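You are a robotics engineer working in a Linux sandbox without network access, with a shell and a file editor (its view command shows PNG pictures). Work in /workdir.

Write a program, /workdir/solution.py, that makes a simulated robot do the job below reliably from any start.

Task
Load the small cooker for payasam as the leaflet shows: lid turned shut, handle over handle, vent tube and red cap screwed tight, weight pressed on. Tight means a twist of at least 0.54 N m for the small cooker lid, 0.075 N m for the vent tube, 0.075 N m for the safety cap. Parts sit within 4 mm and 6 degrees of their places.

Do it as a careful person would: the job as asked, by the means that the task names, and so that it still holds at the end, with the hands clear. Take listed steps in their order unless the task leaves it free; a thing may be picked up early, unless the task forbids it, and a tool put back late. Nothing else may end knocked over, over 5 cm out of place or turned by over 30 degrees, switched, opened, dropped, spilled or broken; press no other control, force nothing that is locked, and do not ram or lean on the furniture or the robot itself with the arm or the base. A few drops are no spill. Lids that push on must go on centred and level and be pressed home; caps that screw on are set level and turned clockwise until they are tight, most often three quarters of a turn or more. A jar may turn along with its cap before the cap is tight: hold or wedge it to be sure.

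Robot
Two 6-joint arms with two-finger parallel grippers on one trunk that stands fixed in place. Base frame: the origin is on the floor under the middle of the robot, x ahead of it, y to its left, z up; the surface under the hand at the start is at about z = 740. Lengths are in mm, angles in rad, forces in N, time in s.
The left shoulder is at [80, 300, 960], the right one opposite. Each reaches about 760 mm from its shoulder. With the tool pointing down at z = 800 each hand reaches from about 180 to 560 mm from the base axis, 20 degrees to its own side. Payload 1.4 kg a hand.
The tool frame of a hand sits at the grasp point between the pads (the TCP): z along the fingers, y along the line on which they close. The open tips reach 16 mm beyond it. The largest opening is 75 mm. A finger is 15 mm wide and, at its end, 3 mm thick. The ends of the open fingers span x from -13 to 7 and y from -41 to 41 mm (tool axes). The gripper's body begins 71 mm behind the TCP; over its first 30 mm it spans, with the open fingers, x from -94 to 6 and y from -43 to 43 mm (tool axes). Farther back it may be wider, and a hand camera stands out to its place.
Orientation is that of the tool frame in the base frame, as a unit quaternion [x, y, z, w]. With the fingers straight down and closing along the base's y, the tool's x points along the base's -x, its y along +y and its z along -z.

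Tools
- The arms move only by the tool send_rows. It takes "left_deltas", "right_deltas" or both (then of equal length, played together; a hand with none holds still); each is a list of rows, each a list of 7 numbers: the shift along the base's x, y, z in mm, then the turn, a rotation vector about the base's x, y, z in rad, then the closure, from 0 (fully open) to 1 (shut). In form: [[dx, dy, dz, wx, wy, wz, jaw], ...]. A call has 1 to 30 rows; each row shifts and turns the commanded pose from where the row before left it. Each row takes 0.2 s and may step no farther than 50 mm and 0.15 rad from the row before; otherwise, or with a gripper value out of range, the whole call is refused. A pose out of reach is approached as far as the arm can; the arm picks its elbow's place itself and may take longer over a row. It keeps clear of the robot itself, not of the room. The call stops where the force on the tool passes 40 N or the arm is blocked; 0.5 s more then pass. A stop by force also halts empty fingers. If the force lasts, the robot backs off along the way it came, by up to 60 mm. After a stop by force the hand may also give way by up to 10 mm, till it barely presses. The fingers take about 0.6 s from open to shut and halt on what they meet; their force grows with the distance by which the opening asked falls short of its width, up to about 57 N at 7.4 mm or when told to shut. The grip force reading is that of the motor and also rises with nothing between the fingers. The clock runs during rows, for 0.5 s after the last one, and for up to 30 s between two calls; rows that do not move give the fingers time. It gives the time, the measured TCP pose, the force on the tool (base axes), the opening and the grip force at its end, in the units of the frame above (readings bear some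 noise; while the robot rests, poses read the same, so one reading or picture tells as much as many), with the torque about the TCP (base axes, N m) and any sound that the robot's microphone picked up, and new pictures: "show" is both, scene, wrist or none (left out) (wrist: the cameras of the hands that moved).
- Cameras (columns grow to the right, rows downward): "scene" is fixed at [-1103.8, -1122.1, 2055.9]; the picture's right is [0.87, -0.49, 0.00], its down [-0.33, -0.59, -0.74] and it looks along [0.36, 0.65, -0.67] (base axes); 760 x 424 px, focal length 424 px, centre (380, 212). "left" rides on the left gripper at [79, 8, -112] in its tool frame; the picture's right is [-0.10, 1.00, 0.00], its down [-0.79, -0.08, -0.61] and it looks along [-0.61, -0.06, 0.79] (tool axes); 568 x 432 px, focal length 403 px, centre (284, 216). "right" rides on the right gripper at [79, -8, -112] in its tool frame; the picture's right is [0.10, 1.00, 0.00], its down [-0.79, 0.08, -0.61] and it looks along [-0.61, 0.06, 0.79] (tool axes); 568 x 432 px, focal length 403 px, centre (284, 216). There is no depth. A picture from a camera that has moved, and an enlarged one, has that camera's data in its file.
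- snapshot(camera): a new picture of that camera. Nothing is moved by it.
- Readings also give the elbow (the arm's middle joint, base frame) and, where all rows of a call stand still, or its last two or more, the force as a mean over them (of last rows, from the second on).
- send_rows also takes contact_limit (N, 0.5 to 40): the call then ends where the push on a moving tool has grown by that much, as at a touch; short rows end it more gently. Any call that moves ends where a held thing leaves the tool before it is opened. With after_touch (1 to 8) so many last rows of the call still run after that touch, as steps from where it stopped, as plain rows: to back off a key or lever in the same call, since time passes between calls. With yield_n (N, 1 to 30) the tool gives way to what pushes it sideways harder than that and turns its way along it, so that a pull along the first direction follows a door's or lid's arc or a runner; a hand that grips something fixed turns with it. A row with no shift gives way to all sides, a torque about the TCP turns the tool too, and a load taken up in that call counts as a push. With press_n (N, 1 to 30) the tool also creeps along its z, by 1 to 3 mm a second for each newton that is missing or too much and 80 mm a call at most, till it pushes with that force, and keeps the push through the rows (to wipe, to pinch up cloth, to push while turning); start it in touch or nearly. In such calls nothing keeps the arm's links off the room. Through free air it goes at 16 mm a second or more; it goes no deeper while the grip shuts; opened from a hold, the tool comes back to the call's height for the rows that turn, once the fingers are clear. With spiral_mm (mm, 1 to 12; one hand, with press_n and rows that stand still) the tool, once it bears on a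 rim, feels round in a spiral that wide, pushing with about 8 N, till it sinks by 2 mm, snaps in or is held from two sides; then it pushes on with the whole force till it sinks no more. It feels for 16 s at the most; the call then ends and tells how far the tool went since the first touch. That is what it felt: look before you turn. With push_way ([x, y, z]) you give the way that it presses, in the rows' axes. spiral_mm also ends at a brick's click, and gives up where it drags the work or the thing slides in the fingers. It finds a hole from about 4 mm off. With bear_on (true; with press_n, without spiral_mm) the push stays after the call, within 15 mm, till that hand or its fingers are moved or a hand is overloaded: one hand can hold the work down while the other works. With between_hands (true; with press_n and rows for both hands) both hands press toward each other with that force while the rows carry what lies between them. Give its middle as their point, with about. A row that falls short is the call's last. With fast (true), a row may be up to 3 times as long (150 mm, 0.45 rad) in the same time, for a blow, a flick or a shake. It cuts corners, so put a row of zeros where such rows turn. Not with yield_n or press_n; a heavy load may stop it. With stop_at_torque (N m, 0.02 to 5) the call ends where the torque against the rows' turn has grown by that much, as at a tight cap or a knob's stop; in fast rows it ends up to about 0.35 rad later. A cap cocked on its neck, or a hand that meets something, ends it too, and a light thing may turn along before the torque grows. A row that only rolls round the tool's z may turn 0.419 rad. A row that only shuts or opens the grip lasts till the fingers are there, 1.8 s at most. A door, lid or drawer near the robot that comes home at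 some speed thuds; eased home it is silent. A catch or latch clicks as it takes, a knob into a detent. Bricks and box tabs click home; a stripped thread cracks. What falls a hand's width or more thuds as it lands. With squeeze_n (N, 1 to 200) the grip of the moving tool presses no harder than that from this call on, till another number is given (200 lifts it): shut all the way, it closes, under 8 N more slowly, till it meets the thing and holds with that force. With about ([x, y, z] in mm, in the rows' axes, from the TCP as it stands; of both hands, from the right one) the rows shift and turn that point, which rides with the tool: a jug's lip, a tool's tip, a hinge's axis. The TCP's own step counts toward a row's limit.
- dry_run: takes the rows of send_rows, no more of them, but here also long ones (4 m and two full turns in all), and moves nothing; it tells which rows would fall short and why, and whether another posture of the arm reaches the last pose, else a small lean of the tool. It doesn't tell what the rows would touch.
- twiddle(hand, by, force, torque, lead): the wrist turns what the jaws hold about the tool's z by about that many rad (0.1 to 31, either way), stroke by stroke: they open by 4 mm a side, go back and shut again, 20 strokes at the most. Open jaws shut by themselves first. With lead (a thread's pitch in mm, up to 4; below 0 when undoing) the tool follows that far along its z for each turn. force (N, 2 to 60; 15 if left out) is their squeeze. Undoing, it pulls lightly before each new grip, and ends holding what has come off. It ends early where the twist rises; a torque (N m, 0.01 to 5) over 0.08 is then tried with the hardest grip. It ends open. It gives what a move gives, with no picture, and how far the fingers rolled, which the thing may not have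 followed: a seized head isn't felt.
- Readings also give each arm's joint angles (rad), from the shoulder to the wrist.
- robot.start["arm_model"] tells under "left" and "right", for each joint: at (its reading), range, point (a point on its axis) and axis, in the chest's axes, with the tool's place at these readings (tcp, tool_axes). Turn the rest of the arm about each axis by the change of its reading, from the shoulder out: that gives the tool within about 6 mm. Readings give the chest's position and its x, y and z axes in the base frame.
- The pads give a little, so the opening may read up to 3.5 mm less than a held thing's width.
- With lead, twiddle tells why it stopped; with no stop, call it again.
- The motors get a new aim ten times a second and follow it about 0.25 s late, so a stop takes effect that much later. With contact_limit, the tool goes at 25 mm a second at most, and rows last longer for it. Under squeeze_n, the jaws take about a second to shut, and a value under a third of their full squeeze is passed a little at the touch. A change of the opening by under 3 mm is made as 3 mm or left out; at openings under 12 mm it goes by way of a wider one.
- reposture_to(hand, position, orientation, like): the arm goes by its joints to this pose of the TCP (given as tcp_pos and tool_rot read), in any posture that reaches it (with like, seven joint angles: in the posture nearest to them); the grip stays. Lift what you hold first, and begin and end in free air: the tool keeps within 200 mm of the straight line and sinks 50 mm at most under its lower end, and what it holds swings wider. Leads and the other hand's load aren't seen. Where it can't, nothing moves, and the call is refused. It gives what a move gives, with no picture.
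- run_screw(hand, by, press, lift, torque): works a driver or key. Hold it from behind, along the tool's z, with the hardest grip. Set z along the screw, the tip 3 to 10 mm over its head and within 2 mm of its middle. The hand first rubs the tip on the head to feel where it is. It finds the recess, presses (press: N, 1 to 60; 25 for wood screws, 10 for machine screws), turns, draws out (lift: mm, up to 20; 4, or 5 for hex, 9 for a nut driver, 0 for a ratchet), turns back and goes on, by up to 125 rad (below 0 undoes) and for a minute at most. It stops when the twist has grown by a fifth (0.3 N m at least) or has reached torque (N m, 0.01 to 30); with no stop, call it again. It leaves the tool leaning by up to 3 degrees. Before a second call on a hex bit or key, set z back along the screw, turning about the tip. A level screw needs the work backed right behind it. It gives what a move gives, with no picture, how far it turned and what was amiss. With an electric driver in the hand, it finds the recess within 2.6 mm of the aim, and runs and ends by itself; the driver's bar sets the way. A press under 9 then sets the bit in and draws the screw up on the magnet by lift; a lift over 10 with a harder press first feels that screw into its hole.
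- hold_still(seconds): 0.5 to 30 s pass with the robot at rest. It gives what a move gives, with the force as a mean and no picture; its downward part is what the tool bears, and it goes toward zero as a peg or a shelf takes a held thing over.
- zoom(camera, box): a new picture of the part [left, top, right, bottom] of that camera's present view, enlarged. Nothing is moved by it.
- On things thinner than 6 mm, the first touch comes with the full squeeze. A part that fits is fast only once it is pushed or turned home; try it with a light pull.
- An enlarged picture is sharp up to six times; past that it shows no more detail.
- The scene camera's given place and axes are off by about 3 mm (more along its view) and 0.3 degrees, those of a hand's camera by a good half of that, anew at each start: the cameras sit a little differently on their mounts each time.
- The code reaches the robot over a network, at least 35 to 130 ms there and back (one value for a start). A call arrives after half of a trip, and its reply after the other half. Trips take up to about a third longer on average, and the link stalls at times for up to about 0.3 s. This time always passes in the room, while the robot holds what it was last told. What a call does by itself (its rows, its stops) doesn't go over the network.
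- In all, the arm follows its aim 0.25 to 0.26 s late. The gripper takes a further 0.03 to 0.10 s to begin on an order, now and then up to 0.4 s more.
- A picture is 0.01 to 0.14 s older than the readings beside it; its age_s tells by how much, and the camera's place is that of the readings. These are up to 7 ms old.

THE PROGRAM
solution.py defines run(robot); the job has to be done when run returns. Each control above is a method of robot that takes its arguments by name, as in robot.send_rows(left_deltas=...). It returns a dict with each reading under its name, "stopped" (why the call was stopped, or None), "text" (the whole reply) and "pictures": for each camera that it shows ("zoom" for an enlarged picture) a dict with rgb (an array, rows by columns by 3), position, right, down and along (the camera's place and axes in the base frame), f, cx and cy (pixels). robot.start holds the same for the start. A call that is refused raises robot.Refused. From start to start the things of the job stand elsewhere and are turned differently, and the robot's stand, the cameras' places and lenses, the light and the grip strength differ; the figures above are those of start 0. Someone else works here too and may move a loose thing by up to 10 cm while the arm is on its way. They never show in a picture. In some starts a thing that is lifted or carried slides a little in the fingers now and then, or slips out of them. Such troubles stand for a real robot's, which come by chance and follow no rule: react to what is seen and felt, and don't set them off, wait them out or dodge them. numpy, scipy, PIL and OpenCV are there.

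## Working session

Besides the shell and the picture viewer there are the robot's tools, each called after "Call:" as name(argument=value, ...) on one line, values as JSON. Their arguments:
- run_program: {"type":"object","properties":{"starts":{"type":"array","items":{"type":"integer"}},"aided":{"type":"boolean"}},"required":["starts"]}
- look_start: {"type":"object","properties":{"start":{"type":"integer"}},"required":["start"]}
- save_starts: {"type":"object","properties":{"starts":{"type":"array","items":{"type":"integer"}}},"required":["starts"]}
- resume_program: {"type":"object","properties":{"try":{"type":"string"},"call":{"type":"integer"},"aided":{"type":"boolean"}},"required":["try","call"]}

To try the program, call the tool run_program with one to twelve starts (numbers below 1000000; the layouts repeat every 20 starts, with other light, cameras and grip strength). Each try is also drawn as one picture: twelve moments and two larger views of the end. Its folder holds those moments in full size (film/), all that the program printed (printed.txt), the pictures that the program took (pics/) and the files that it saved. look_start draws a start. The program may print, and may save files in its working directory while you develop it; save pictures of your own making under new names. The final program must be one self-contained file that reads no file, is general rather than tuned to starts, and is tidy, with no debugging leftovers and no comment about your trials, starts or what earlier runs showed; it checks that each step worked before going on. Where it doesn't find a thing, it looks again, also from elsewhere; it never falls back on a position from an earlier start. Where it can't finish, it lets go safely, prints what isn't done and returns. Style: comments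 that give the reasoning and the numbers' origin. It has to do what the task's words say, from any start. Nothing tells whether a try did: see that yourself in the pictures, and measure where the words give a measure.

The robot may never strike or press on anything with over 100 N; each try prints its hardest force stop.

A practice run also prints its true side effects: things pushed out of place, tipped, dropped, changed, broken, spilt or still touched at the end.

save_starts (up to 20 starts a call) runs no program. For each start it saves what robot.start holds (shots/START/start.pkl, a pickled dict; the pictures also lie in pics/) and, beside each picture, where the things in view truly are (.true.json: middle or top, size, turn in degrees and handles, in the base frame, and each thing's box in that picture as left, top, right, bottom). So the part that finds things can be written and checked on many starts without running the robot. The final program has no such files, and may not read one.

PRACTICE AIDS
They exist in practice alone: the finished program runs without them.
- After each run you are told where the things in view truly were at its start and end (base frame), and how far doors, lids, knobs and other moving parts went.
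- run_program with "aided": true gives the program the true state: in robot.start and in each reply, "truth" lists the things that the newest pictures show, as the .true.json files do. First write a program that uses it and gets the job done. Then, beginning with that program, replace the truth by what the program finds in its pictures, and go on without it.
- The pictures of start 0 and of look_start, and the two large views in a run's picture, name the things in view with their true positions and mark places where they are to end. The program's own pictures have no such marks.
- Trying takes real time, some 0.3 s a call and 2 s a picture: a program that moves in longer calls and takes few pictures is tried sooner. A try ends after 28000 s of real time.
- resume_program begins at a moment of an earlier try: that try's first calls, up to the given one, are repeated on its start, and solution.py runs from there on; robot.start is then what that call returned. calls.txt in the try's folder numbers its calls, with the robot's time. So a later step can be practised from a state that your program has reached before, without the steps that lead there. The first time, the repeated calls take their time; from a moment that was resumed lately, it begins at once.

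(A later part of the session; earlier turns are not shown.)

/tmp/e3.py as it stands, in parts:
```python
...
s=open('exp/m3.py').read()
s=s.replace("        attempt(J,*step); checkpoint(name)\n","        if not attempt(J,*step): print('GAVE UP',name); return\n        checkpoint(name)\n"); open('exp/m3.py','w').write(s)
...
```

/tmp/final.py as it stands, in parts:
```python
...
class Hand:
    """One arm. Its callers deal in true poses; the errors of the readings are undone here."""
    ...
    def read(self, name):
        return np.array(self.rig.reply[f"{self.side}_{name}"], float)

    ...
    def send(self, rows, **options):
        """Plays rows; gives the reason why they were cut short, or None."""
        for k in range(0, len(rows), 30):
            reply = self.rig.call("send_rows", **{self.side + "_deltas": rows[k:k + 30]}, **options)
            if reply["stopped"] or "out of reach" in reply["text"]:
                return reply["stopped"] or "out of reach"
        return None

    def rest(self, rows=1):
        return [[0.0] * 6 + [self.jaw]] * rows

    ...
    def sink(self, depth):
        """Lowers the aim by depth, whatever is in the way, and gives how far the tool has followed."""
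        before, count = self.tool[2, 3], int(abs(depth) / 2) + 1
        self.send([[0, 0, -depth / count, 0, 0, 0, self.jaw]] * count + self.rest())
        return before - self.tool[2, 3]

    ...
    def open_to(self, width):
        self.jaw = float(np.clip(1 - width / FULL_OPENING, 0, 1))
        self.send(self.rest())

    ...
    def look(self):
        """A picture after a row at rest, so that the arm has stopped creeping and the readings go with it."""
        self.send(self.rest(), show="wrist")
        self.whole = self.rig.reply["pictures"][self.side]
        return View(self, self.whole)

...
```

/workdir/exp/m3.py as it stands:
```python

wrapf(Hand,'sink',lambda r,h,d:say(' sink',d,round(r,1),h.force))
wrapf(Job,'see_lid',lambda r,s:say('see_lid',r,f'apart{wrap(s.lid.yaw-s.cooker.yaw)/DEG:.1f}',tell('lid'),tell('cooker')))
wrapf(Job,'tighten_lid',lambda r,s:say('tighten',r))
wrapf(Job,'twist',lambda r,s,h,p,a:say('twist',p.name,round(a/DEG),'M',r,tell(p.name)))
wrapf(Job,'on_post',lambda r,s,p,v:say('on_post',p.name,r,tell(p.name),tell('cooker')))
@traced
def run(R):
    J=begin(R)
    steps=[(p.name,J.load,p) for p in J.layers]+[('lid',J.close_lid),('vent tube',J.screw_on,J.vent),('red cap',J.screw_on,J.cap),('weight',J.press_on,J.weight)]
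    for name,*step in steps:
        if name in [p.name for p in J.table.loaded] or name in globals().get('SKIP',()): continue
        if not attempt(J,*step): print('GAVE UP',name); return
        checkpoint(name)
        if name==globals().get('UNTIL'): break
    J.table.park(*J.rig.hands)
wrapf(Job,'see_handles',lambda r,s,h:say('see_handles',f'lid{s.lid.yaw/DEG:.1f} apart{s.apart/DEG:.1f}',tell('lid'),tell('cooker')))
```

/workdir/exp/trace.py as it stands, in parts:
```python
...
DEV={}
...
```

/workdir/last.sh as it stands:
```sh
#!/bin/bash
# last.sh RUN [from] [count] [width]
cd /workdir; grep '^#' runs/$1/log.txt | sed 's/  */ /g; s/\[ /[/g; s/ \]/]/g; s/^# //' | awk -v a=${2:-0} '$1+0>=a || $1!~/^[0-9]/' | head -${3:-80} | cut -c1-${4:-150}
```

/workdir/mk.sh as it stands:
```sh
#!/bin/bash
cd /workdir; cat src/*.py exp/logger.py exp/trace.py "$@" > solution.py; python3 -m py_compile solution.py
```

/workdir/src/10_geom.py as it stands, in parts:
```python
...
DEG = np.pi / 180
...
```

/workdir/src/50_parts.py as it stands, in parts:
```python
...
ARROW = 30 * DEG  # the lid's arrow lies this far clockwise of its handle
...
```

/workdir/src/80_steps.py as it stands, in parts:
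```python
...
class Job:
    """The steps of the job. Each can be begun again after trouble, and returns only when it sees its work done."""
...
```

Call:
resume_program(try="067_start216", call=251, aided=true)

```text
start 216: the program ran to its end; ended at 817 s after 121 calls; force stops 0; side effects: sc pot is still touched; picture: runs/068_start216/film.png
truly, at the start (base frame, mm): small cooker middle [395.0, -132.0, 801.0], turned -178.0 degrees; cooker grid middle [514.0, 56.0, 753.0], turned 85.0 degrees; dal pan middle [320.0, -323.0, 762.0], turned 91.0 degrees; jaggery pan middle [470.0, -319.0, 762.0], turned 91.0 degrees; pan cover middle [305.0, 55.0, 757.0], turned 90.0 degrees; rubber gasket middle [438.0, -525.0, 749.0], turned 9.0 degrees; small cooker lid middle [390.0, 275.0, 769.0], turned 0.0 degrees; vent tube middle [471.0, -399.0, 754.0], turned 103.0 degrees; safety cap middle [221.0, -267.0, 747.0], turned -180.0 degrees; whistle weight middle [281.0, -557.0, 756.0], turned -52.0 degrees; green tray middle [385.0, 195.0, 746.0], turned -90.0 degrees; green tray middle [398.0, -461.0, 746.0], turned -89.0 degrees
truly, at the end (base frame, mm): small cooker middle [295.0, -100.0, 801.0], turned 155.0 degrees; small cooker lid middle [292.0, -96.0, 877.0], turned 152.0 degrees; vent tube middle [470.0, -399.0, 754.0], turned -166.0 degrees; safety cap middle [221.0, -267.0, 747.0], turned -180.0 degrees; whistle weight middle [279.0, -559.0, 757.0], turned -142.0 degrees; green tray middle [398.0, -461.0, 746.0], turned -89.0 degrees; green tray middle [385.0, 195.0, 746.0], turned -90.0 degrees
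Trouble: the lid is not where it was.
```

```bash
cd /workdir && cat src/*.py > solution.py; ./last.sh 068_start216 20 70 125 | grep -v "^[0-9]* plan\|sink"; wc -l /tmp/reg.txt
```

```text
21 fit fit_large lid l s0.64 n102 d[0.28 -1.35 0.97] tilt0.0 err[0.97 -0.14 0.97]
21 fit fit_large lid l s0.68 n111 d[0.53 -0.88 0.94] tilt0.2 err[1.23 0.34 0.94]
24 lower 1.3 [0.7 -0.3 0.4]
26 grip 6.7 [1.3 -2.4 9.1]
28 fit regard lid l s0.51 n84 d[-0.28 0.41 0.53] tilt0.9 err[1.62 -0.46 1.21]
28 fit regard lid l s0.51 n80 d[-0.17 -0.28 0.6] tilt0.8 err[1.73 -1.16 1.28]
28 fit regard lid l s0.22 n43 d[0.93 -0.53 0.38] tilt1.4 err[2.83 -1.41 1.06]
36 lower 2.0 [-1.8 2.4 -2.4]
44 fit on_cooker lid r s0.52 n116 d[1.17 -2.31 -0.47] tilt1.8 err[2.35 -2.1 -0.47]
44 fit on_cooker lid r s0.66 n152 d[-0.38 -0.27 0.38] tilt0.3 err[1.97 -2.37 -0.09]
44 see_lid True apart9.8 TRUE[-0.14 0.45 112.] y150 t0 TRUE[341.71 -110.45 740.] y140 t0
48 fit fit_large lid r s0.59 n75 d[2.88 1.19 4.05] tilt0.0 err[4.86 -1.18 4.05]
48 fit see_handles <lambda> r s0.69 n22 d[-0.1 -0.16 -0.29] tilt0.0 
48 see_handles lid150.7 apart10.0 TRUE[-0.14 0.45 112.] y150 t0 TRUE[341.71 -110.45 740.] y140 t0
52 lower 0.1 [-1. 0.1 0.]
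53 grip 31.1 [0.1 2.7 0.1]
56 grip 33.7 [-0.9 -2. -0.2]
60 fit fit_large lid r s0.55 n68 d[-2.31 -2.27 -0.38] tilt0.0 err[2.89 -0.96 -0.38]
60 fit see_handles <lambda> r s0.81 n22 d[0.03 0.01 -0.06] tilt0.0 
60 see_handles lid139.3 apart-4.8 TRUE[-0.32 -0.39 112.] y139 t0 TRUE[341.55 -112.1 740.] y144 t0
60 tighten 33.7
64 fit fit_large lid r s0.64 n72 d[1.44 -1.24 -1.72] tilt0.0 err[4.33 -2.2 -1.72]
64 fit see_handles <lambda> r s0.71 n24 d[-0.2 -0.14 -0.06] tilt0.0 
64 see_handles lid139.2 apart-4.7 TRUE[-0.32 -0.39 112.] y139 t0 TRUE[341.55 -112.1 740.] y144 t0
69 lower 0.3 [-0.4 -0.1 -0.3]
74 fit fit_large lid r s0.63 n71 d[-8.72 -3.5 1.82] tilt0.0 err[3.19 -0.35 1.82]
74 fit see_handles <lambda> r s0.60 n34 d[0.09 0.17 0.89] tilt0.0 
74 see_handles lid173.2 apart18.7 TRUE[0.26 -1.13 112.] y173 t0 TRUE[333.38 -116.72 740.] y154 t0
77 fit fit_large lid r s0.44 n92 d[-0.54 -0.42 0.01] tilt0.0 err[2.65 -0.77 0.01]
80 fit fit_large lid r s0.39 n77 d[0.75 -0.81 1.43] tilt0.0 err[3.4 -1.57 1.43]
80 TROUBLE the lid is not where it was
85 fit on_cooker lid r s0.73 n175 d[-1.64 -1.47 -1.] tilt0.5 err[1. -2.24 -1.]
85 see_lid True apart18.2 TRUE[0.26 -1.13 112.] y173 t0 TRUE[333.38 -116.72 740.] y154 t0
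88 fit fit_large lid r s0.66 n75 d[2.46 1.76 -0.62] tilt0.0 err[3.46 -0.48 -0.62]
88 fit see_handles <lambda> r s0.65 n39 d[0.06 0.16 1.04] tilt0.0 
88 see_handles lid173.1 apart18.7 TRUE[0.26 -1.13 112.] y173 t0 TRUE[333.38 -116.72 740.] y154 t0
93 lower 0.5 [-0.4 -0.6 1.1]
98 fit fit_large lid r s0.66 n74 d[-2.73 2.11 3.23] tilt0.0 err[0.47 0.81 3.23]
98 fit see_handles <lambda> r s0.26 n9 d[0.02 -0.06 0.05] tilt0.0 
98 see_handles lid163.5 apart6.0 TRUE[0.52 -0.32 112.] y163 t0 TRUE[333.38 -116.72 740.] y154 t0
101 fit on_cooker lid r s0.75 n175 d[-0.26 -2.58 -2.46] tilt0.4 err[0.21 -1.76 -2.46]
101 see_lid True apart5.2 TRUE[0.52 -0.32 112.] y163 t0 TRUE[333.38 -116.72 740.] y154 t0
105 fit fit_large lid r s0.50 n62 d[2.52 1.28 -1.26] tilt0.0 err[2.73 -0.48 -1.26]
105 fit see_handles <lambda> r s0.32 n9 d[-0.02 -0.14 -0.13] tilt0.0 
105 see_handles lid163.7 apart5.2 TRUE[0.52 -0.32 112.] y163 t0 TRUE[333.38 -116.72 740.] y154 t0
109 lower 0.9 [-0.5 0.6 1.]
110 grip 32.6 [1. 1.4 -0.6]
115 grip 36.6 [2. 1.3 0.]
119 fit fit_large lid r s0.57 n67 d[1.4 -2.19 -0.61] tilt0.0 err[3.65 -1.17 -0.61]
119 fit see_handles <lambda> r s0.78 n14 d[0.06 0.09 -0.07] tilt0.0 
119 see_handles lid151.9 apart-3.2 TRUE[0.68 -0.49 112.] y152 t0 TRUE[333.7 -118.05 740.] y155 t0
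119 tighten 36.6
119 CHECKPOINT lid
478 /tmp/reg.txt
```

View /workdir/runs/068_start216/film.png

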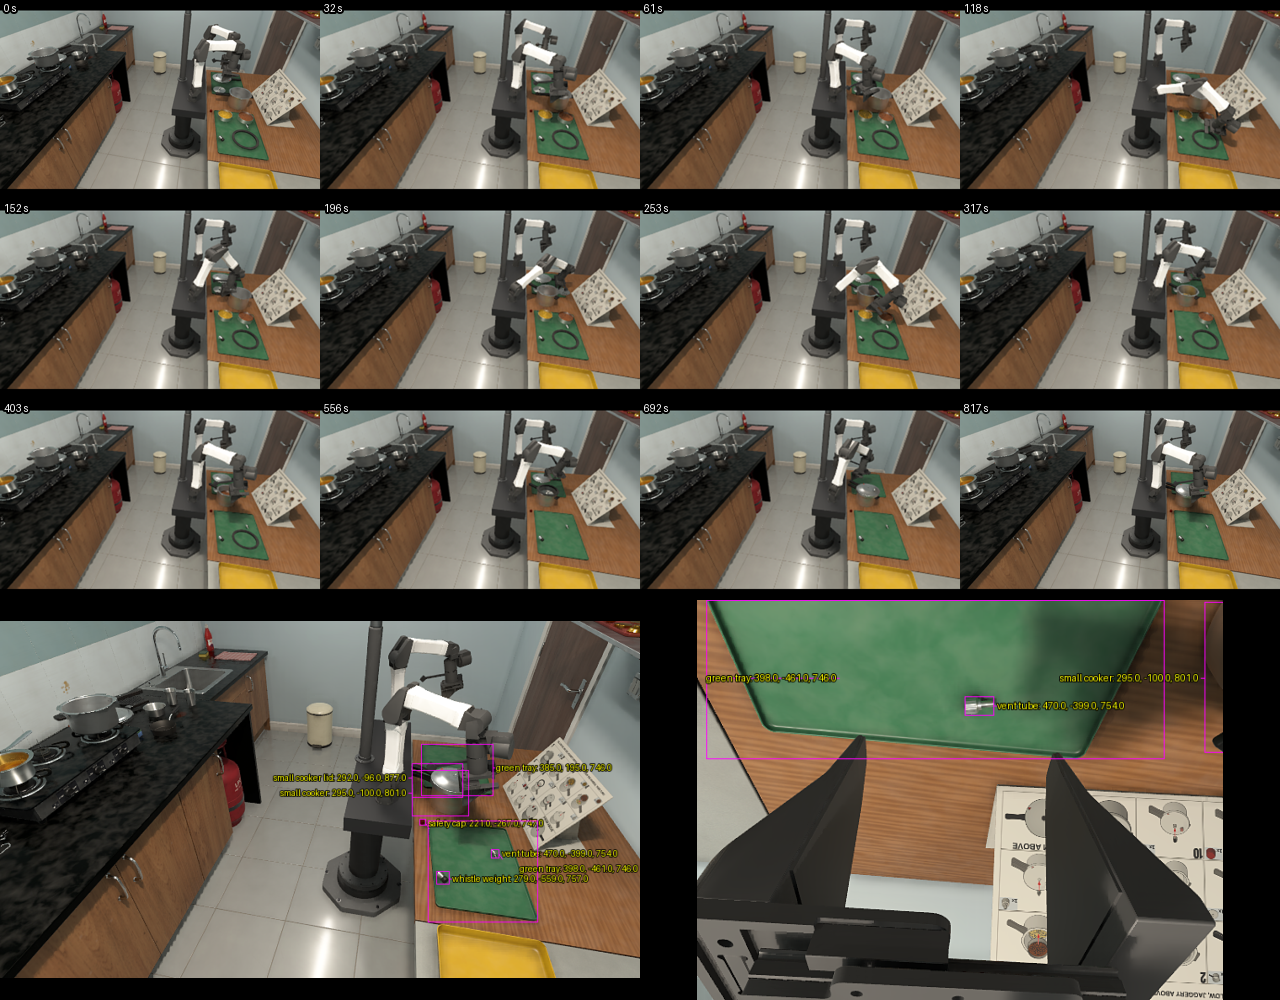

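```bash
cd /workdir && cat > exp/curve.py <<'EOF'

_g=Hand.grip
def _series(h,force=200):
    if force!=10: return _g(h,force)
    out=[]
    for f in (2,3,4,6,8,10,14,20):
        w=_g(h,f); h.send(h.rest(3)); h.look(); T=DEV['R'].truth
        out.append(f"{f}N:{h.width:.1f}/g{h.read('gripper_force'):.1f}/{T['small cooker lid']['yaw']-T['small cooker']['yaw']:.0f}")
    print('CURVE',*out); h.open_to(75); h.sink(-60); raise SystemExit
Hand.grip=_series
_plo=Job.put_lid_on
def _forced(s):
    seat=s.lid_seat; keep=ARROW
    s.lid_seat=lambda turn: seat(turn+OFF*DEG) if abs(turn-keep)<1e-6 else seat(turn)
    try: _plo(s)
    finally: s.__dict__.pop('lid_seat',None)
Job.put_lid_on=_forced
_cl=Job.close_lid
def _c(s):
    try: _cl(s)
    except SystemExit: pass
Job.close_lid=_c
EOF
echo "UNTIL='lid'; OFF=0" > /tmp/u.py && ./mk.sh exp/state.py exp/curve.py /tmp/u.py exp/m3.py && echo built; sleep 200; wc -l /tmp/reg.txt; pgrep -f smallreg | wc -l
```

```text
built
478 /tmp/reg.txt
0
```

Call:
resume_program(try="067_start216", call=251, aided=true)

```text
start 216: the program ran to its end; ended at 752 s after 100 calls; force stops 0; side effects: none; picture: runs/069_start216/film.png
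truly, at the start (base frame, mm): small cooker middle [395.0, -132.0, 801.0], turned -178.0 degrees; cooker grid middle [514.0, 56.0, 753.0], turned 85.0 degrees; dal pan middle [320.0, -323.0, 762.0], turned 91.0 degrees; jaggery pan middle [470.0, -319.0, 762.0], turned 91.0 degrees; pan cover middle [305.0, 55.0, 757.0], turned 90.0 degrees; rubber gasket middle [438.0, -525.0, 749.0], turned 9.0 degrees; small cooker lid middle [390.0, 275.0, 769.0], turned 0.0 degrees; vent tube middle [471.0, -399.0, 754.0], turned 103.0 degrees; safety cap middle [221.0, -267.0, 747.0], turned -180.0 degrees; whistle weight middle [281.0, -557.0, 756.0], turned -52.0 degrees; green tray middle [385.0, 195.0, 746.0], turned -90.0 degrees; green tray middle [398.0, -461.0, 746.0], turned -89.0 degrees
truly, at the end (base frame, mm): small cooker middle [307.0, -85.0, 801.0], turned 143.0 degrees; small cooker lid middle [304.0, -82.0, 877.0], turned 142.0 degrees; vent tube middle [470.0, -399.0, 754.0], turned -166.0 degrees; safety cap middle [221.0, -267.0, 747.0], turned -180.0 degrees; whistle weight middle [279.0, -559.0, 757.0], turned -142.0 degrees; green tray middle [398.0, -461.0, 746.0], turned -89.0 degrees; green tray middle [385.0, 195.0, 746.0], turned -90.0 degrees
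CURVE 2N:41.8/g5.7/-1 3N:41.8/g5.1/-1 4N:41.8/g5.2/-1 6N:41.8/g4.9/-1 8N:41.8/g5.2/-1 10N:41.4/g11.9/-1 14N:41.4/g11.5/-1 20N:41.1/g20.6/-1
```

```bash
cd /workdir && cat src/*.py > solution.py && wc -l src/*.py && head -5 /tmp/reg.txt && wc -l /tmp/reg.txt && ls tries 2>/dev/null | tail -3; ls | head -50
```

```text
   143 src/10_geom.py
   215 src/20_arm.py
   251 src/30_vision.py
   106 src/40_calib.py
   191 src/45_space.py
   154 src/50_parts.py
   239 src/55_finding.py
   259 src/60_table.py
   372 src/70_handling.py
   639 src/80_steps.py
    40 src/90_run.py
  2609 total
050_start65 43 vent there 0.66 0.67 90 90 6
050_start62 43 vent there 0.66 0.61 88 90 3
050_start62 43 weight absent 0.0 0
050_start65 43 weight absent 0.0 0
050_start62 47 vent absent -1 0
478 /tmp/reg.txt
__pycache__
exp
final_v1.py
last.sh
mk.sh
pics
runs
shots
solution.py
src
start0
tab.py
tools
```

```bash
cd /workdir && python3 - <<'E'
rows=[l.split() for l in open('/tmp/reg.txt')]
import collections
print(collections.Counter((r[2],r[3]) for r in rows))
for r in rows:
    try:
        old=float(r[4]); new=float(r[5])
    except Exception as e:
        print('?',r); continue
    if r[3]=='absent' and new>0.3: print('FP',r)
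    if r[3]=='there' and (new<0.45 or old<0.45): print('miss',r)
    if r[3]=='there' and len(r)>8 and (abs(float(r[6])-float(r[7]))>8 or float(r[8])>10): print('tilt',r)
E
grep -n "FOUND" src/*.py | head -20
```

```text
Counter({('weight', 'absent'): 146, ('vent', 'absent'): 132, ('vent', 'there'): 107, ('weight', 'there'): 93})
tilt ['050_start71', '46', 'vent', 'there', '0.8', '0.80', '90', '90', '13']
miss ['050_start71', '665', 'weight', 'there', '0.0', '0']
miss ['051_start114', '48', 'vent', 'there', '0.77', '0']
miss ['051_start115', '48', 'vent', 'there', '0.0', '0.67', '74', '74', '4']
miss ['051_start115', '410', 'vent', 'there', '0.0', '0.77', '74', '74', '5']
miss ['052_start123', '418', 'vent', 'there', '0.75', '0']
miss ['052_start123', '432', 'vent', 'there', '0.72', '0']
miss ['052_start130', '485', 'vent', 'there', '0.0', '0']
miss ['052_start130', '747', 'weight', 'there', '0.0', '0.57', '13', '0', '9']
tilt ['052_start130', '747', 'weight', 'there', '0.0', '0.57', '13', '0', '9']
tilt ['052_start139', '48', 'vent', 'there', '0.58', '0.62', '88', '90', '16']
tilt ['052_start139', '466', 'vent', 'there', '0.62', '0.61', '88', '90', '17']
tilt ['052_start139', '579', 'vent', 'there', '0.66', '0.67', '92', '90', '22']
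tilt ['052_start139', '607', 'vent', 'there', '0.72', '0.71', '110', '109', '11']
miss ['058_start148', '515', 'vent', 'there', '0.0', '0']
miss ['058_start148', '547', 'vent', 'there', '0.71', '0']
tilt ['058_start151', '46', 'vent', 'there', '0.65', '0.60', '91', '90', '13']
tilt ['058_start151', '331', 'vent', 'there', '0.61', '0.60', '91', '90', '14']
miss ['058_start152', '458', 'vent', 'there', '0.0', '0.72', '90', '90', '0']
miss ['058_start155', '44', 'vent', 'there', '0.0', '0.61', '74', '74', '5']
miss ['067_start210', '47', 'vent', 'there', '0.0', '0']
miss ['058_start155', '502', 'vent', 'there', '0.0', '0.75', '74', '74', '3']
miss ['067_start215', '48', 'vent', 'there', '0.0', '0.63', '74', '74', '5']
miss ['067_start215', '123', 'vent', 'there', '0.0', '0.66', '74', '74', '5']
src/55_finding.py:9:FOUND = 0.4
src/55_finding.py:12:def borne_out(found, least=FOUND, handle=False, points=25):
src/60_table.py:226:        if not borne_out(found, 0.22 if part.small else FOUND):  # the hand's shadow dims a small part's edges
src/80_steps.py:172:        for found, least in (near, FOUND), (far, 0.5), (near, 0.27 if part.face in ("yellow", "brown") else FOUND):
src/80_steps.py:331:        if found.support > FOUND and found.count > 12:  # once in line, the cooker's handle does not show
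```

```bash
cd /workdir && cat src/80_steps.py
```

```text
# ---------------------------------------------------------------- the job

class Layer:
    """How a round part goes into or onto the cooker.

    seat is the height of its underside there, over the cooker's, and within how far off its axis it may
    be left. push is where the fingertips slide it: how far ahead of its axis, and how high.
    The gripper's body fits into the pot only if the hand leans inward, and the part with it, by lean
    degrees. wall is where it is pinched: radius, top, depth and thickness. From there its far side
    droops by up to droop mm. Let go, it drifts toward that side by drift mm times its slope.
    """

    def __init__(self, seat, within, push, lean=0, wall=None, droop=0, drift=0):
        self.seat, self.within, self.push, self.lean, self.wall, self.drift = seat, within, push, lean, wall, drift
        self.rise = max(30, COOKER_RIM + 15 + droop - seat)

    def grasps(self, tilts):
        if self.wall:
            return pinches(*self.wall, tilts)
        return [Grasp(tilted(tilt, (0, 0, 20), 7), 19.0, cost=tilt / 200) for tilt in tilts]  # by the knob


PAN_WALL = (53.3, 36, 10.5, 3)
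LAYERS = {"grid": Layer(4, 2.2, (0, 11), 13, (58.5, 18, 7.5, 3), 15, 5),
          "dal pan": Layer(16, 2.0, (51.2, 30), 9, PAN_WALL, 5, 9),
          "jaggery pan": Layer(47, 2.4, (51.2, 30), 3, PAN_WALL, 5),
          "pan cover": Layer(76.5, 2.6, (-10, 17)),
          "gasket": Layer(GASKET_SEAT, 2.3, (70, 2), 0, (77.5, 10.5, 5.5, 13), 20)}
LID_SEAT = 112.0
CAUGHT = 20 * DEG       # the lid turns that far before its stud slips in the fingers
SPANNED = 18 * DEG      # handles that far apart fit between the open fingers with 4 mm to spare on each side
HANDLE_WAY = 140 * DEG  # the cooker's handle points between the arms, where the left one can bring the lid


class Post:
    """What a small part goes onto: its place x along the lid, and the heights over the boss there of its tip
    and of the part's seat. beneath are the edges (radius, height) that still show under the part.
    waist is where the part is held when it lies.
    """

    def __init__(self, x, tip, seat, beneath, waist):
        self.x, self.tip, self.seat, self.beneath, self.waist = x, tip, seat, beneath, waist


POSTS = {"vent tube": Post(0, 9, 0, [(10.4, 0), (10.4, -2)], 9), "red cap": Post(OUTER_STUD, 9, 0, [(10.4, 0)], 8),
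         "weight": Post(0, 32, 18, [(10, 13), (10, 0), (10.4, -2)], 14)}


def stroke(way):
    """The angle of a stroke along poses 5 degrees apart; the wrist rolls by little more than 200 degrees."""
    return np.clip(5 * len(way) - 5, 5, 200) * DEG


def strain(places):
    """How far the arms have to stretch to a cooker at the places. The right one needs more in hand, for the screws."""
    return np.maximum(norm((places - SHOULDER["left"])[..., :2]) - 100, norm((places - SHOULDER["right"])[..., :2]))


class Job:
    """The steps of the job. Each can be begun again after trouble, and returns only when it sees its work done."""

    def __init__(self, robot):
        self.rig = Rig(robot)
        self.table = Table(self.rig)
        self.handler = Handler(self.table)
        self.cooker, *self.layers, self.lid, self.vent, self.cap, self.weight = self.table.parts
        self.plans = {}    # for each layer, the plan by which it was put in
        self.misses = []   # for each time that the jaggery pan rode on the rim below, the direction of its low side

    # ------------------------------------------------------------ the cooker's place

    def station(self):
        """The best place that the cooker can slide to between the trays."""
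        table, cooker = self.table, self.cooker
        places = cooker.place + np.stack(grid_of(np.arange(-250, 101, 5.0), np.arange(-150, 151, 5.0), 0), 1)
        way = cooker.place + (places - cooker.place) * np.linspace(0.2, 1, 5)[:, None, None]
        others = table.things(cooker, *table.loaded, *table.furniture)
        room = np.min([table.off_trays(way)] + [distance(thing.solids, thing.T, way + UP * 10) - 10 for thing in others], (0, 1))
        # The pot's radius is 78 mm. It stays wholly on the table, its handle clear of the robot.
        free = (room > min(88, table.off_trays(cooker.place))) & (inside(table.top, places) > 80) & (places[:, 0] > 335)
        places = np.vstack([places[free], cooker.place])
        return places[(strain(places) + 0.15 * norm(places - cooker.place)).argmin()]

    def draw_near(self):
        """Slides the cooker by its handle to where both arms can work on it, and gives a view of it there."""
        table, handler, cooker = self.table, self.handler, self.cooker
        for _ in range(4):
            view = table.locate(cooker)
            goal = pose(Rz(HANDLE_WAY), self.station())
            turned_well = self.lid in table.loaded or abs(wrap(cooker.yaw - HANDLE_WAY)) < 15 * DEG
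            if turned_well and strain(cooker.place) < max(410, strain(goal[:3, 3]) + 30) and cooker.place[0] > 310:
                return view
            way = line(pose(Rz(cooker.yaw), cooker.place), goal, 8.0, 0.04)
            others = table.things(cooker, *table.loaded)

            def ends(hand, grasp):
                """As far along the way as this hand and grasp get."""
                count = int(np.cumprod(merit(hand, (way @ grasp.G)[:, None], others, 5, opening=grasp.opening) > -np.inf).sum())
                return way[max(count, 1) - 1][None], 3 * (1 - count / len(way)) if count else np.inf

            grasps = handle_grasps((115, 140, 165), 102 if self.lid in table.loaded else 92)
            plan = handler.plan(cooker, grasps, ends, riders=table.loaded)
            if plan is None:
                raise Trouble("no hand can take the cooker's handle")
            end = plan.place @ inv(plan.grasp.G)
            handler.reach_for(plan)
            start = pose(Rz(cooker.yaw), cooker.place)
            stopped = plan.hand.follow(line(start, end, 8.0, 0.04) @ inv(start) @ plan.hand.tool)
            table.put(cooker, plan.hand.tool @ inv(plan.pick) @ start)
            table.put(cooker, pose(Rz(cooker.yaw), [*cooker.place[:2], TABLE]))
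            plan.hand.open_to(plan.grasp.opening)
            handler.rise(plan.hand)
            if stopped:
                raise Trouble("the cooker would not slide")
        raise Trouble("the cooker does not come to a good place")

    # ------------------------------------------------------------ grid, pans, cover and gasket

    def aim(self, part):
        """Where a layer's underside belongs. It nests in the layer below, so it goes halfway to that one's axis."""
        aim = self.cooker.place + UP * LAYERS[part.name].seat
        index = self.layers.index(part)
        return aim + (0.5 * (self.layers[index - 1].place - aim) * [1, 1, 0] if 0 < index < 4 else 0)

    def put_in(self, part):
        """Takes a layer from the table to its seat, or only brings it within reach."""
        table, handler, cooker, layer = self.table, self.handler, self.cooker, LAYERS[part.name]

        def seats(hand, grasp):
            side = np.sign(grasp.G[1, 3])
            return pose(p=self.aim(part)) @ SPIN @ turned(at(), [side * layer.lean * DEG, 0, 0], np.array([0, -side * 50.0, 0])), 0.0

        plan = handler.plan(part, layer.grasps((0, 10, 15, 20, 25, 30)), seats, layer.rise, need=-1)
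        if plan is None:
            return handler.bring_closer(part, layer.grasps((0, 15, 30, 38, 45)))
        hand, self.plans[part] = plan.hand, plan
        handler.fetch(plan)
        handler.peek(hand, raised(plan.place, layer.rise))
        handler.carry(hand, raised(self.landing(plan), layer.rise))
        hand.settle(raised(self.landing(plan), layer.rise), 1.0, 2)
        if part is not table.gasket:
            # With the hand 22 mm inside the pot, a third of the rim shows, and the arm errs as it will at the seat.
            lower(hand, raised(self.landing(plan), max(12, TABLE + 100 - plan.place[2, 3])))
            view = hand.look()
            part.T = view.tool @ inv(plan.G)
            found = table.fit_large(cooker, view, (3, 3, 1), 0, True)
            if borne_out(found, 0.3, points=15):
                table.put(cooker, shifted(cooker.T, (found.place - cooker.place) * [1, 1, 0]))
        handler.set_down(self.landing(plan))
        part.T = pose(p=self.aim(part))
        handler.rise(hand, layer.rise + 10)

    def landing(self, plan):
        """The tool pose at which to let go of a layer. It droops from the pinch, touches with its low edge, and falls flat.

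        The arm errs much the same each time, so a pan that has missed its nest is aimed 2 mm toward the side that was low.
        """
        part, hanging = plan.part, plan.place @ inv(plan.G)
        slope = hanging[:3, 2] * [1, 1, 0]
        lands = hanging[:3, 3] + LAYERS[part.name].drift * slope - UP * (part.radius - 6) * norm(slope)
        return shifted(plan.place, self.aim(part) - lands + 2 * sum(self.misses) * (part.face == "brown"))

    def inspect(self, part, view):
        """Notes a layer's pose in a view into the cooker, and tells whether it is there at all."""
        guess = pose(p=self.cooker.place + UP * LAYERS[part.name].seat)
        top = UP * part.circles[0][1]
        near, far = (fit_part(part, view, guess, shifts, turns, apply(guess, top), hidden_by([self.cooker]))
                     for shifts, turns in (((4, 4, 2), (2, 2, 0)), ((14, 14, 6), (6, 6, 0))))
        # Glare can widen a pan's rim till only one of its edges fits. The food's colour vouches for it then.
        for found, least in (near, FOUND), (far, 0.5), (near, 0.27 if part.face in ("yellow", "brown") else FOUND):
            if borne_out(found, least) and looks_like(part, view, apply(found.T, top)):
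                part.T = found.T
                return True
        return False

    def rides(self, part):
        """Whether the jaggery pan's foot stands on the dal pan's rim at one side.

        That tilts it by 3 to 5 degrees, which shows only from aslant; seated, it seems to lean by up to 1.5.
        Each miss adds to the limit, lest a trick of the light keeps the pan going to and fro.
        """
        table, cooker = self.table, self.cooker
        off, view = part.place - cooker.place, table.look_at(part.middle, 250, 32 * DEG)
        seen = view and table.measure(cooker, view, aslant=True) and self.inspect(part, view)
        part.T = shifted(part.T, (cooker.place + off - part.place) * ([0.5, 0.5, 0] if seen else 1))  # the mean of both looks
        return angle_between(part.T[:3, 2], UP) > (1.7 + 0.25 * len(self.misses)) * DEG

    def sits_right(self, part, grace):
        """Whether a layer is on its seat. One that rides on the rim below is 5 mm higher there, and over 2.3 mm aside."""
        layer, index = LAYERS[part.name], self.layers.index(part)
        off = part.place - self.cooker.place - UP * layer.seat
        nested = not 0 < index < 4 or norm((part.place - self.layers[index - 1].place)[:2]) < 2.5 + grace
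        level = angle_between(part.T[:3, 2], UP) < (2.5 + grace) * DEG
        return nested and level and off[2] < 4.5 + grace and norm(off[:2]) < min(3.2, layer.within + grace)

    def dip(self, hand, part, goal, opening):
        """Takes the fingers toward a tool pose at a layer in the pot. Gives that pose as a last look has corrected it."""
        table, cooker, rise, was = self.table, self.cooker, LAYERS[part.name].rise, self.cooker.place
        table.park(self.rig.other(hand))
        hand.open_to(opening)
        if part.face == "holed":  # down there the camera does not see the grid, and the gripper has little room
            self.handler.peek(hand, raised(goal, rise))
        above = shifted(goal, cooker.place - was + UP * rise)
        table.go(hand, above)
        hand.settle(above, 1.0, 2)
        if part.face != "holed":
            hand.move(raised(goal, 22), 10, contact_limit=18)
            found = fit_part(part, hand.look(), part.T, (3, 3, 2), (0, 0, 0), part.middle, hidden_by([cooker]))
            if not borne_out(found, 0.27, points=15):
                raise Trouble(f"the {part.name} is not where it was")
            table.put(cooker, shifted(cooker.T, (found.place - part.place) * [1, 1, 0]))
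        return shifted(goal, cooker.place - was)

    def take_out(self, plan):
        """Takes a pan that rides on the rim below back to the table, and sees that the pan below still sits right.

        If pushed, it would only drag that one along. So it would if pinched elsewhere than where it was let go,
        since the flat pads swing it round.
        """
        handler, part, home, meant = self.handler, plan.part, plan.pick, plan.place @ inv(plan.grasp.G)
        lying = pose(swing(meant[:3, 2], part.T[:3, 2]) @ meant[:3, :3], part.place)
        pinch = pose(plan.place[:3, :3], apply(lying, plan.grasp.G[:3, 3]))
        again = Plan(part, plan.hand, plan.grasp, self.dip(plan.hand, part, pinch, 13), home, plan.good)
        handler.close_on(again)
        self.misses.append(unit(part.T[:3, 2] * [1, 1, 0]))
        handler.lift(again, LAYERS[part.name].rise)
        again.pick = home
        handler.let_go()
        self.load(self.layers[self.layers.index(part) - 1])

    def nudge(self, part, way, lag):
        """Slides a layer along way with the shut fingers. The soft arm has to aim farther by lag.

        They push at its rim from the inside. They don't get to the grid's rim, so they press on its plate and drag it.
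        """
        layer = LAYERS[part.name]
        (radius, height), dragged = layer.push, part.face == "holed"
        poses, costs = fingertips(unit(way))
        poses = shifted(poses, self.aim(part) + radius * unit(way) + UP * height)
        run_up, things, options = 0 if dragged else 8 * unit(way), self.table.things(part), []
        for hand in self.rig.hands:
            for off in (0, 15, 30) if dragged else (0,):
                ends = shifted(poses, poses[:, :3, 0] * [off, off, 0])
                cost = costs + off / 100 - merit(hand, ends[:, None], things, -1, 8, opening=0)
                options.append((*best_descent(hand, shifted(ends, -way - run_up), layer.rise, things, -1, 8, cost, opening=0), hand))
        start, good, hand = max(options, key=lambda option: option[1])
        if good == -np.inf:
            raise Trouble(f"the {part.name} sits off its place and no hand can get at it")
        if lower(hand, self.dip(hand, part, start, 0)) > 6:
            raise Trouble(f"the fingers don't get down to the {part.name}")
        hand.slide(run_up + way + lag * unit(way), **(dict(press_n=3, push_way=[0, 0, -1]) if dragged else {}))
        self.handler.rise(hand, layer.rise + 10)

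    def load(self, part):
        """Gets a layer into its place. The longer that takes, the nearer to the task's 4 mm it is let be."""
        lag, way = 4.0 if part.face == "holed" else 1.5, np.zeros(3)
        self.table.unload(part)
        for count in range(9):
            grace = 0.25 * max(count - 1, 0)
< truncated lines 262-361 >
... np.array([turned(hand.tool, -UP * angle, self.cooker.place) for angle in np.linspace(0, CAUGHT, 9)])
        hand.follow(hand.within_reach(way), stop_at_torque=0.45)
        handler.check_grip()
        handler.release(self.lid_seat(bearing((hand.tool @ inv(plan.G))[:3, 0]) - self.cooker.yaw))
        table.loaded.append(lid)
        handler.rise(hand)

    def put_lid_aside(self):
        self.handler.bring_closer(self.lid, stud_grasps(), HANDLE_WAY + ARROW)

    def over_handles(self, plan, height):
        if plan is None:
            raise Trouble("no hand can reach the handles")
        self.table.park(self.rig.other(plan.hand))
        plan.hand.open_to(FULL_OPENING)
        self.table.go(plan.hand, raised(plan.pick, height))
        self.see_handles(plan.hand)
        return plan.hand

    def swing_lid(self, turn):
        """Pushes the lid's handle round till it is that far from shut, unless the cooker turns along.

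        Loose fingers can't tilt the lid, as a grip could.
        """
        lid = self.lid
        plan = self.handler.plan(lid, handle_grasps((140, 160), 13), lambda hand, grasp: (self.lid_seat(turn)[None], 0.0))
        hand = self.over_handles(plan, HOVER)
        hand.open_to(plan.grasp.opening)
        if lower(hand, lid.T @ plan.grasp.G) > 4:
            raise Trouble("the fingers don't get round the lid's handle")
        hand.open_to(34)
        hand.follow(line(lid.T, self.lid_seat(turn), turn=0.025) @ plan.grasp.G)
        lid.T = self.lid_seat(turn)
        hand.open_to(FULL_OPENING)
        self.handler.rise(hand)
        self.see_handles(hand)

    def tighten_lid(self):
        """Squeezes the two handles into line, and then the lid against its stop. Gives the fingers' opening there.

        For the second squeeze the fingers lean by 20 degrees, so that one bears on the lid's handle alone and
        the other on the cooker's. 10 N at 112 mm from the axis is a twist of 1 N m, well over what is asked.
        """
        table, cooker, lid, hinge = self.table, self.cooker, self.lid, UP * 107
        grasps = [Grasp(pose(Rz(turn), hinge + [x, 0, 0]) @ tilted(tilt, (0, 0, 0), 20), 30, 45, cost=(x + abs(tilt) / 3) / 30)
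                  for x, turn, tilt in zip(*grid_of((112, 118, 125, 135), (0, np.pi), (-30, -15, 0, 15, 30, 40)))]
        leaning = turned(at(), [20 * DEG, 0, 0], hinge)
        both = Part("handles", cooker.solids, cooker.shape, cooker.circles)
        both.T = pose(Rz(cooker.yaw + self.apart / 2), cooker.place)
        plan = self.handler.plan(both, grasps, lambda hand, grasp: ((both.T @ leaning)[None], 0.0), 60, riders=[cooker, *table.loaded])
        hand = self.over_handles(plan, 65)
        if self.apart > SPANNED + 2 * DEG:
            return np.inf
        between = pose(Rz(cooker.yaw + self.apart / 2), cooker.place)
        if lower(hand, between @ plan.grasp.G) > 5:
            raise Trouble("the fingers don't get round both handles")
        hand.grip(16)
        hand.open_to(60)
        hand.move(between @ leaning @ plan.grasp.G, 5)
        hand.settle(between @ leaning @ plan.grasp.G, 1.0, 2)
        at_stop = hand.grip(10)
        hand.open_to(FULL_OPENING)
        hand.move(between @ plan.grasp.G, 5)
        table.put(cooker, between)
        lid.T = self.lid_seat(0)
        self.handler.rise(hand, 65)
        self.see_handles(hand)
        return at_stop

    def close_lid(self):
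        """Gets the lid on and turned against its stop.

        Slanted across both handles in line the fingers are 42 mm apart, and 1.85 mm more for each degree that the
        lid stops short. If its lugs have not caught, it meets no stop and slides on till they are 33 mm apart.
        """
        for count in range(14):
            if not self.lid_is_seated():
                shifted_in_vain = self.lid in self.table.loaded and count % 4 == 3
                self.put_lid_aside() if shifted_in_vain else self.put_lid_on()
            elif self.apart > SPANNED:
                self.swing_lid(ARROW - CAUGHT - 4 * DEG)
            elif (opening := self.tighten_lid()) < 36:
                self.swing_lid(ARROW + 3 * DEG)
                self.put_lid_on()
            elif opening < 50 and abs(self.apart) < 5 * DEG:
                return
        raise Trouble("the lid does not turn shut")

    # ------------------------------------------------------------ vent tube, cap and weight

    def seat(self, part):
        post = POSTS[part.name]
        return apply(self.lid.T, [post.x, 0, BOSS_TOP + post.seat])

    def sweep(self, hand, part, grasp):
        """The longest run of tool poses, 5 degrees apart and clockwise, that hold a part on its post with a grasp."""
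        seat = self.seat(part)
        poses = pose(Rz(bearing(seat - SHOULDER[hand.side]) - np.arange(-130, 131, 5) * DEG), seat) @ grasp.G
        good = (hand.margin(raised(poses, 5)) > 0.07) & (clearance(hand, poses, self.table.things(part), 38) > -1.5)
        run = max((k[good[k]] for k in np.split(np.arange(len(good)), np.nonzero(~good)[0])), key=len)
        # It has to begin where the hand can come down from above.
        return poses[run[np.cumsum(hand.margin(raised(poses[run], HOVER)) > 0.04) > 0]]

    def post_shape(self, part):
        """The shape of what a part goes onto, with its origin on the boss."""
        return self.vent.shape if part is self.weight else STUD

    def on_post(self, part, view):
        """How far over its seat a small part sits on its post, or None if it is not there. Notes its place.

        That height is read off the edges that show beneath the part, which takes a view from aslant.
        """
        post, seat = POSTS[part.name], self.seat(part)
        close = view.hand.zoom(seat + UP * (part.height - post.seat) / 2, 36)
        found = fit(part.shape, [close], pose(p=seat + UP * 2), (2.5, 2.5, 3), (3, 3, 0), grain=0.25)
        bare = fit(self.post_shape(part), [close], pose(p=seat - UP * post.seat), (2.5, 2.5, 2), grain=0.25)
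        if not (is_red(close, found) if part.face == "red" else borne_out(found, max(0.3, bare.support))):
            return None
        self.table.put(self.lid, shifted(self.lid.T, (found.place - seat) * [0.7, 0.7, 0]))
        part.T = pose(p=self.seat(part))
        edges = np.concatenate([ring(radius, z - post.seat, 1.0) for radius, z in post.beneath])
        edges = edges[edges[:, 0, :2] @ unit((close.eye - seat)[:2]) > 4]
        seated, _ = best_of(edges, raised(found.T, -np.arange(0, post.tip - post.seat - 4.5, 0.25)[:, None]), [close], 0.1)
        return found.place[2] - seated[2, 3]

    def is_on(self, part, view):
        """Whether a small part is on its post. Where a view of the lid leaves that post out, it takes another."""
        if not view.sees(self.seat(part) + part.corners).all():
            view = self.table.look_at(self.seat(part), 220, 20 * DEG)
            if not (view and self.table.measure(self.lid, view, aslant=True)):
                raise Trouble(f"the place of the {part.name} is out of sight")
        return self.on_post(part, view) is not None

    def slip_on(self, part):
        """Takes an upright part and slips it over its post. Gives the plan by which it is still held, or None."""
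        table, handler, post = self.table, self.handler, POSTS[part.name]

        def starts(hand, grasp):
            """A screw is set on with the wrist wound back. The tool is tilted only where it would not reach otherwise."""
            poses = self.sweep(hand, part, grasp)
            to_go = np.arange(len(poses), 0, -1) * 5 * DEG
            if len(poses) < 12:
                return at()[None], np.inf
            return poses @ inv(grasp.G), 0.0 if part is self.weight else 0.3 * np.maximum(220 * DEG - to_go, 0)

        plan = handler.plan(part, top_grasps(part), starts, need=-2)
        if plan is None:
            return handler.bring_closer(part, top_grasps(part, (-24, -12, 0, 15, 30, 42), 10, (0, 3, 6)))
        hand, hover = plan.hand, UP * (post.tip - post.seat + 2.5 * part.radius)  # from there the post's tip shows
        yaw = (plan.place @ inv(plan.grasp.G))[:3, :3]
        handler.fetch(plan)
        handler.carry(hand, shifted(plan.place, hover))
        for phase in range(4):
            hand.settle(pose(yaw, self.seat(part) + hover) @ plan.grasp.G, 1.0, 2)
            if not table.measure(self.lid, hand.look(), aslant=True):
                raise Trouble("the cooker is not where it was")
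            close = hand.zoom(self.seat(part) + 0.75 * hover, 32)
            handler.regard(close)
            foot = self.seat(part) - UP * post.seat
            found = fit(self.post_shape(part), [close], pose(p=foot), (2, 2, 0.3), hidden=hidden_by([part]), grain=0.25)
            if borne_out(found, 0.3):  # where glare hides the post, the lid's outline has to do
                foot = found.place
            over = pose(swing(part.T[:3, 2], UP) @ part.T[:3, :3], foot + UP * (post.tip + 2)) @ plan.G
            # The hole leaves 1 mm of play and lets the part sink 5 mm; failing that, it is sought round about.
            for offset in (np.zeros(3), *(1.5 * heading(np.arange(3) * 2.1 + phase))):
                lower(hand, shifted(over, offset))
                hand.settle(shifted(over, offset), 0.6, 3)
                hand.sink(7)
                if hand.tool[2, 3] < over[2, 3] - 4.6:
                    handler.check_grip()
                    return plan
                hand.sink(-10)
        raise Trouble(f"the {part.name} does not find its place")

    def bring(self, part):
        """Gets a small part from wherever it lies onto its post. Gives the plan by which it is still held."""
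        for _ in range(6):
            self.table.locate(part)
            if part.T[2, 2] < 0.9:
                self.handler.stand_up(part, POSTS[part.name].waist)
                continue
            plan = self.slip_on(part)
            if plan:
                return plan
        raise Trouble(f"the {part.name} can't be brought to its place")

    def twist(self, hand, part, angle):
        """Turns the hand clockwise about the part's post, lets go and rolls back."""
        start, count = hand.tool, int(angle / (8 * DEG)) + 1
        way = [turned(start, -UP * angle * k / count, self.seat(part)) for k in range(1, count + 1)]
        hand.follow([*way, way[-1]], stop_at_torque=0.45)
        torque = hand.read("ft_torque")[2]
        hand.open_to(2 * part.radius + 18)
        done = int(norm(gap(start, hand.tool)[1]) / angle * count) if angle < np.pi else count
        hand.follow([*way[:done][::-2], start, start])
        return torque

    def reach_round(self, part):
        """Puts the open fingers round a part that is on its post. Gives the hand and its grasp."""
        table = self.table
        options = [(hand, grasp) for hand in self.rig.hands for grasp in top_grasps(part)]
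        hand, grasp = max(options, key=lambda option: len(self.sweep(option[0], part, option[1])) - 30 * option[1].cost)
        if len(self.sweep(hand, part, grasp)) < 12:
            raise Trouble(f"no hand can reach the {part.name}")
        table.park(self.rig.other(hand))
        hand.open_to(2 * part.radius + 18)
        table.go(hand, raised(self.sweep(hand, part, grasp)[0], HOVER))
        if not table.measure(self.lid, hand.look(), aslant=True):
            raise Trouble("the cooker is not where it was")
        if lower(hand, raised(self.sweep(hand, part, grasp)[0], 3)) > 4:
            raise Trouble(f"the fingers don't get round the {part.name}")
        return hand, grasp

    def start_thread(self, part):
        """Brings a part to its stud and gives it a first stroke, pressing lightly. Gives the hand and its grasp."""
        plan = self.bring(part)
        hand, way = plan.hand, self.sweep(plan.hand, part, plan.grasp)
        self.handler.held = self.table.carried = None
        part.T = pose(p=self.seat(part))
        hand.sink(2)
        self.twist(hand, part, stroke(way[np.abs(way - hand.tool)[:, :3, :3].sum((1, 2)).argmin():]))
        hand.sink(-2)
        return hand, plan.grasp

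    def wind(self, part, hand, grasp):
        """Screws a part down till it sinks no more, and ends with a short stroke in a hard grip.

        A stroke takes it down by 0.7 mm. Held with 8 N, it slips in the fingers once it is on its seat.
        Gives by how much the last stroke's twist passed that of the others, which shows the wrist's own friction.
        """
        before, twists = np.inf, []
        for count in range(16):
            height = self.on_post(part, hand.look())
            if height is None:
                raise Trouble(f"the {part.name} is no longer on its stud")
            down, before = before - 0.4 < height < 1.5, height
            way = raised(self.sweep(hand, part, grasp), min(height, 4))
            hand.settle(way[0], 0.8, 3)
            if abs(hand.grip(200 if down else 8 if count < 8 else 12) - 2 * part.radius) > 4:
                raise Trouble(f"the fingers did not close on the {part.name} as they should")
            if height > 3.5:  # the thread has not caught yet
                hand.sink(2)
            twists.append(self.twist(hand, part, 40 * DEG if down else stroke(way)))
            if down:
                self.table.put(self.lid, turned(self.lid.T, -UP * 12 * DEG, part.place))
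                self.handler.rise(hand, 60)
                return twists[-1] - np.mean(twists[:-1])
        raise Trouble(f"the {part.name} does not screw down")

    def screw_on(self, part):
        """Screws the vent tube or the cap on.

        It is tight when the twist has grown by 0.12 N m, well over what is asked, or has turned the whole cooker along.
        """
        for _ in range(4):
            there = self.is_on(part, self.draw_near())
            yaw = self.lid.yaw
            twist = self.wind(part, *(self.reach_round(part) if there else self.start_thread(part)))
            if self.is_on(part, self.table.locate(self.lid)) and (twist > 0.12 or wrap(yaw - self.lid.yaw) > 6 * DEG):
                self.table.loaded.append(part)
                return
        raise Trouble(f"the {part.name} does not get tight")

    def press_on(self, part):
        """Presses the weight onto the vent tube. Such a fit takes up to 25 N."""
        for _ in range(3):
            hand = self.reach_round(part)[0] if self.is_on(part, self.draw_near()) else self.bring(part).hand
            self.handler.held = self.table.carried = None
            part.T = pose(p=self.seat(part))
            hand.grip()
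            hand.send(hand.rest(15), press_n=28, push_way=[0, 0, -1])
            hand.sink(-4)
            hand.open_to(2 * part.radius + 18)
            height = self.on_post(part, hand.look())
            self.handler.rise(hand, 60)
            if height is not None and height < 1.5:
                self.table.loaded.append(part)
                return
        raise Trouble("the weight does not go home")
```

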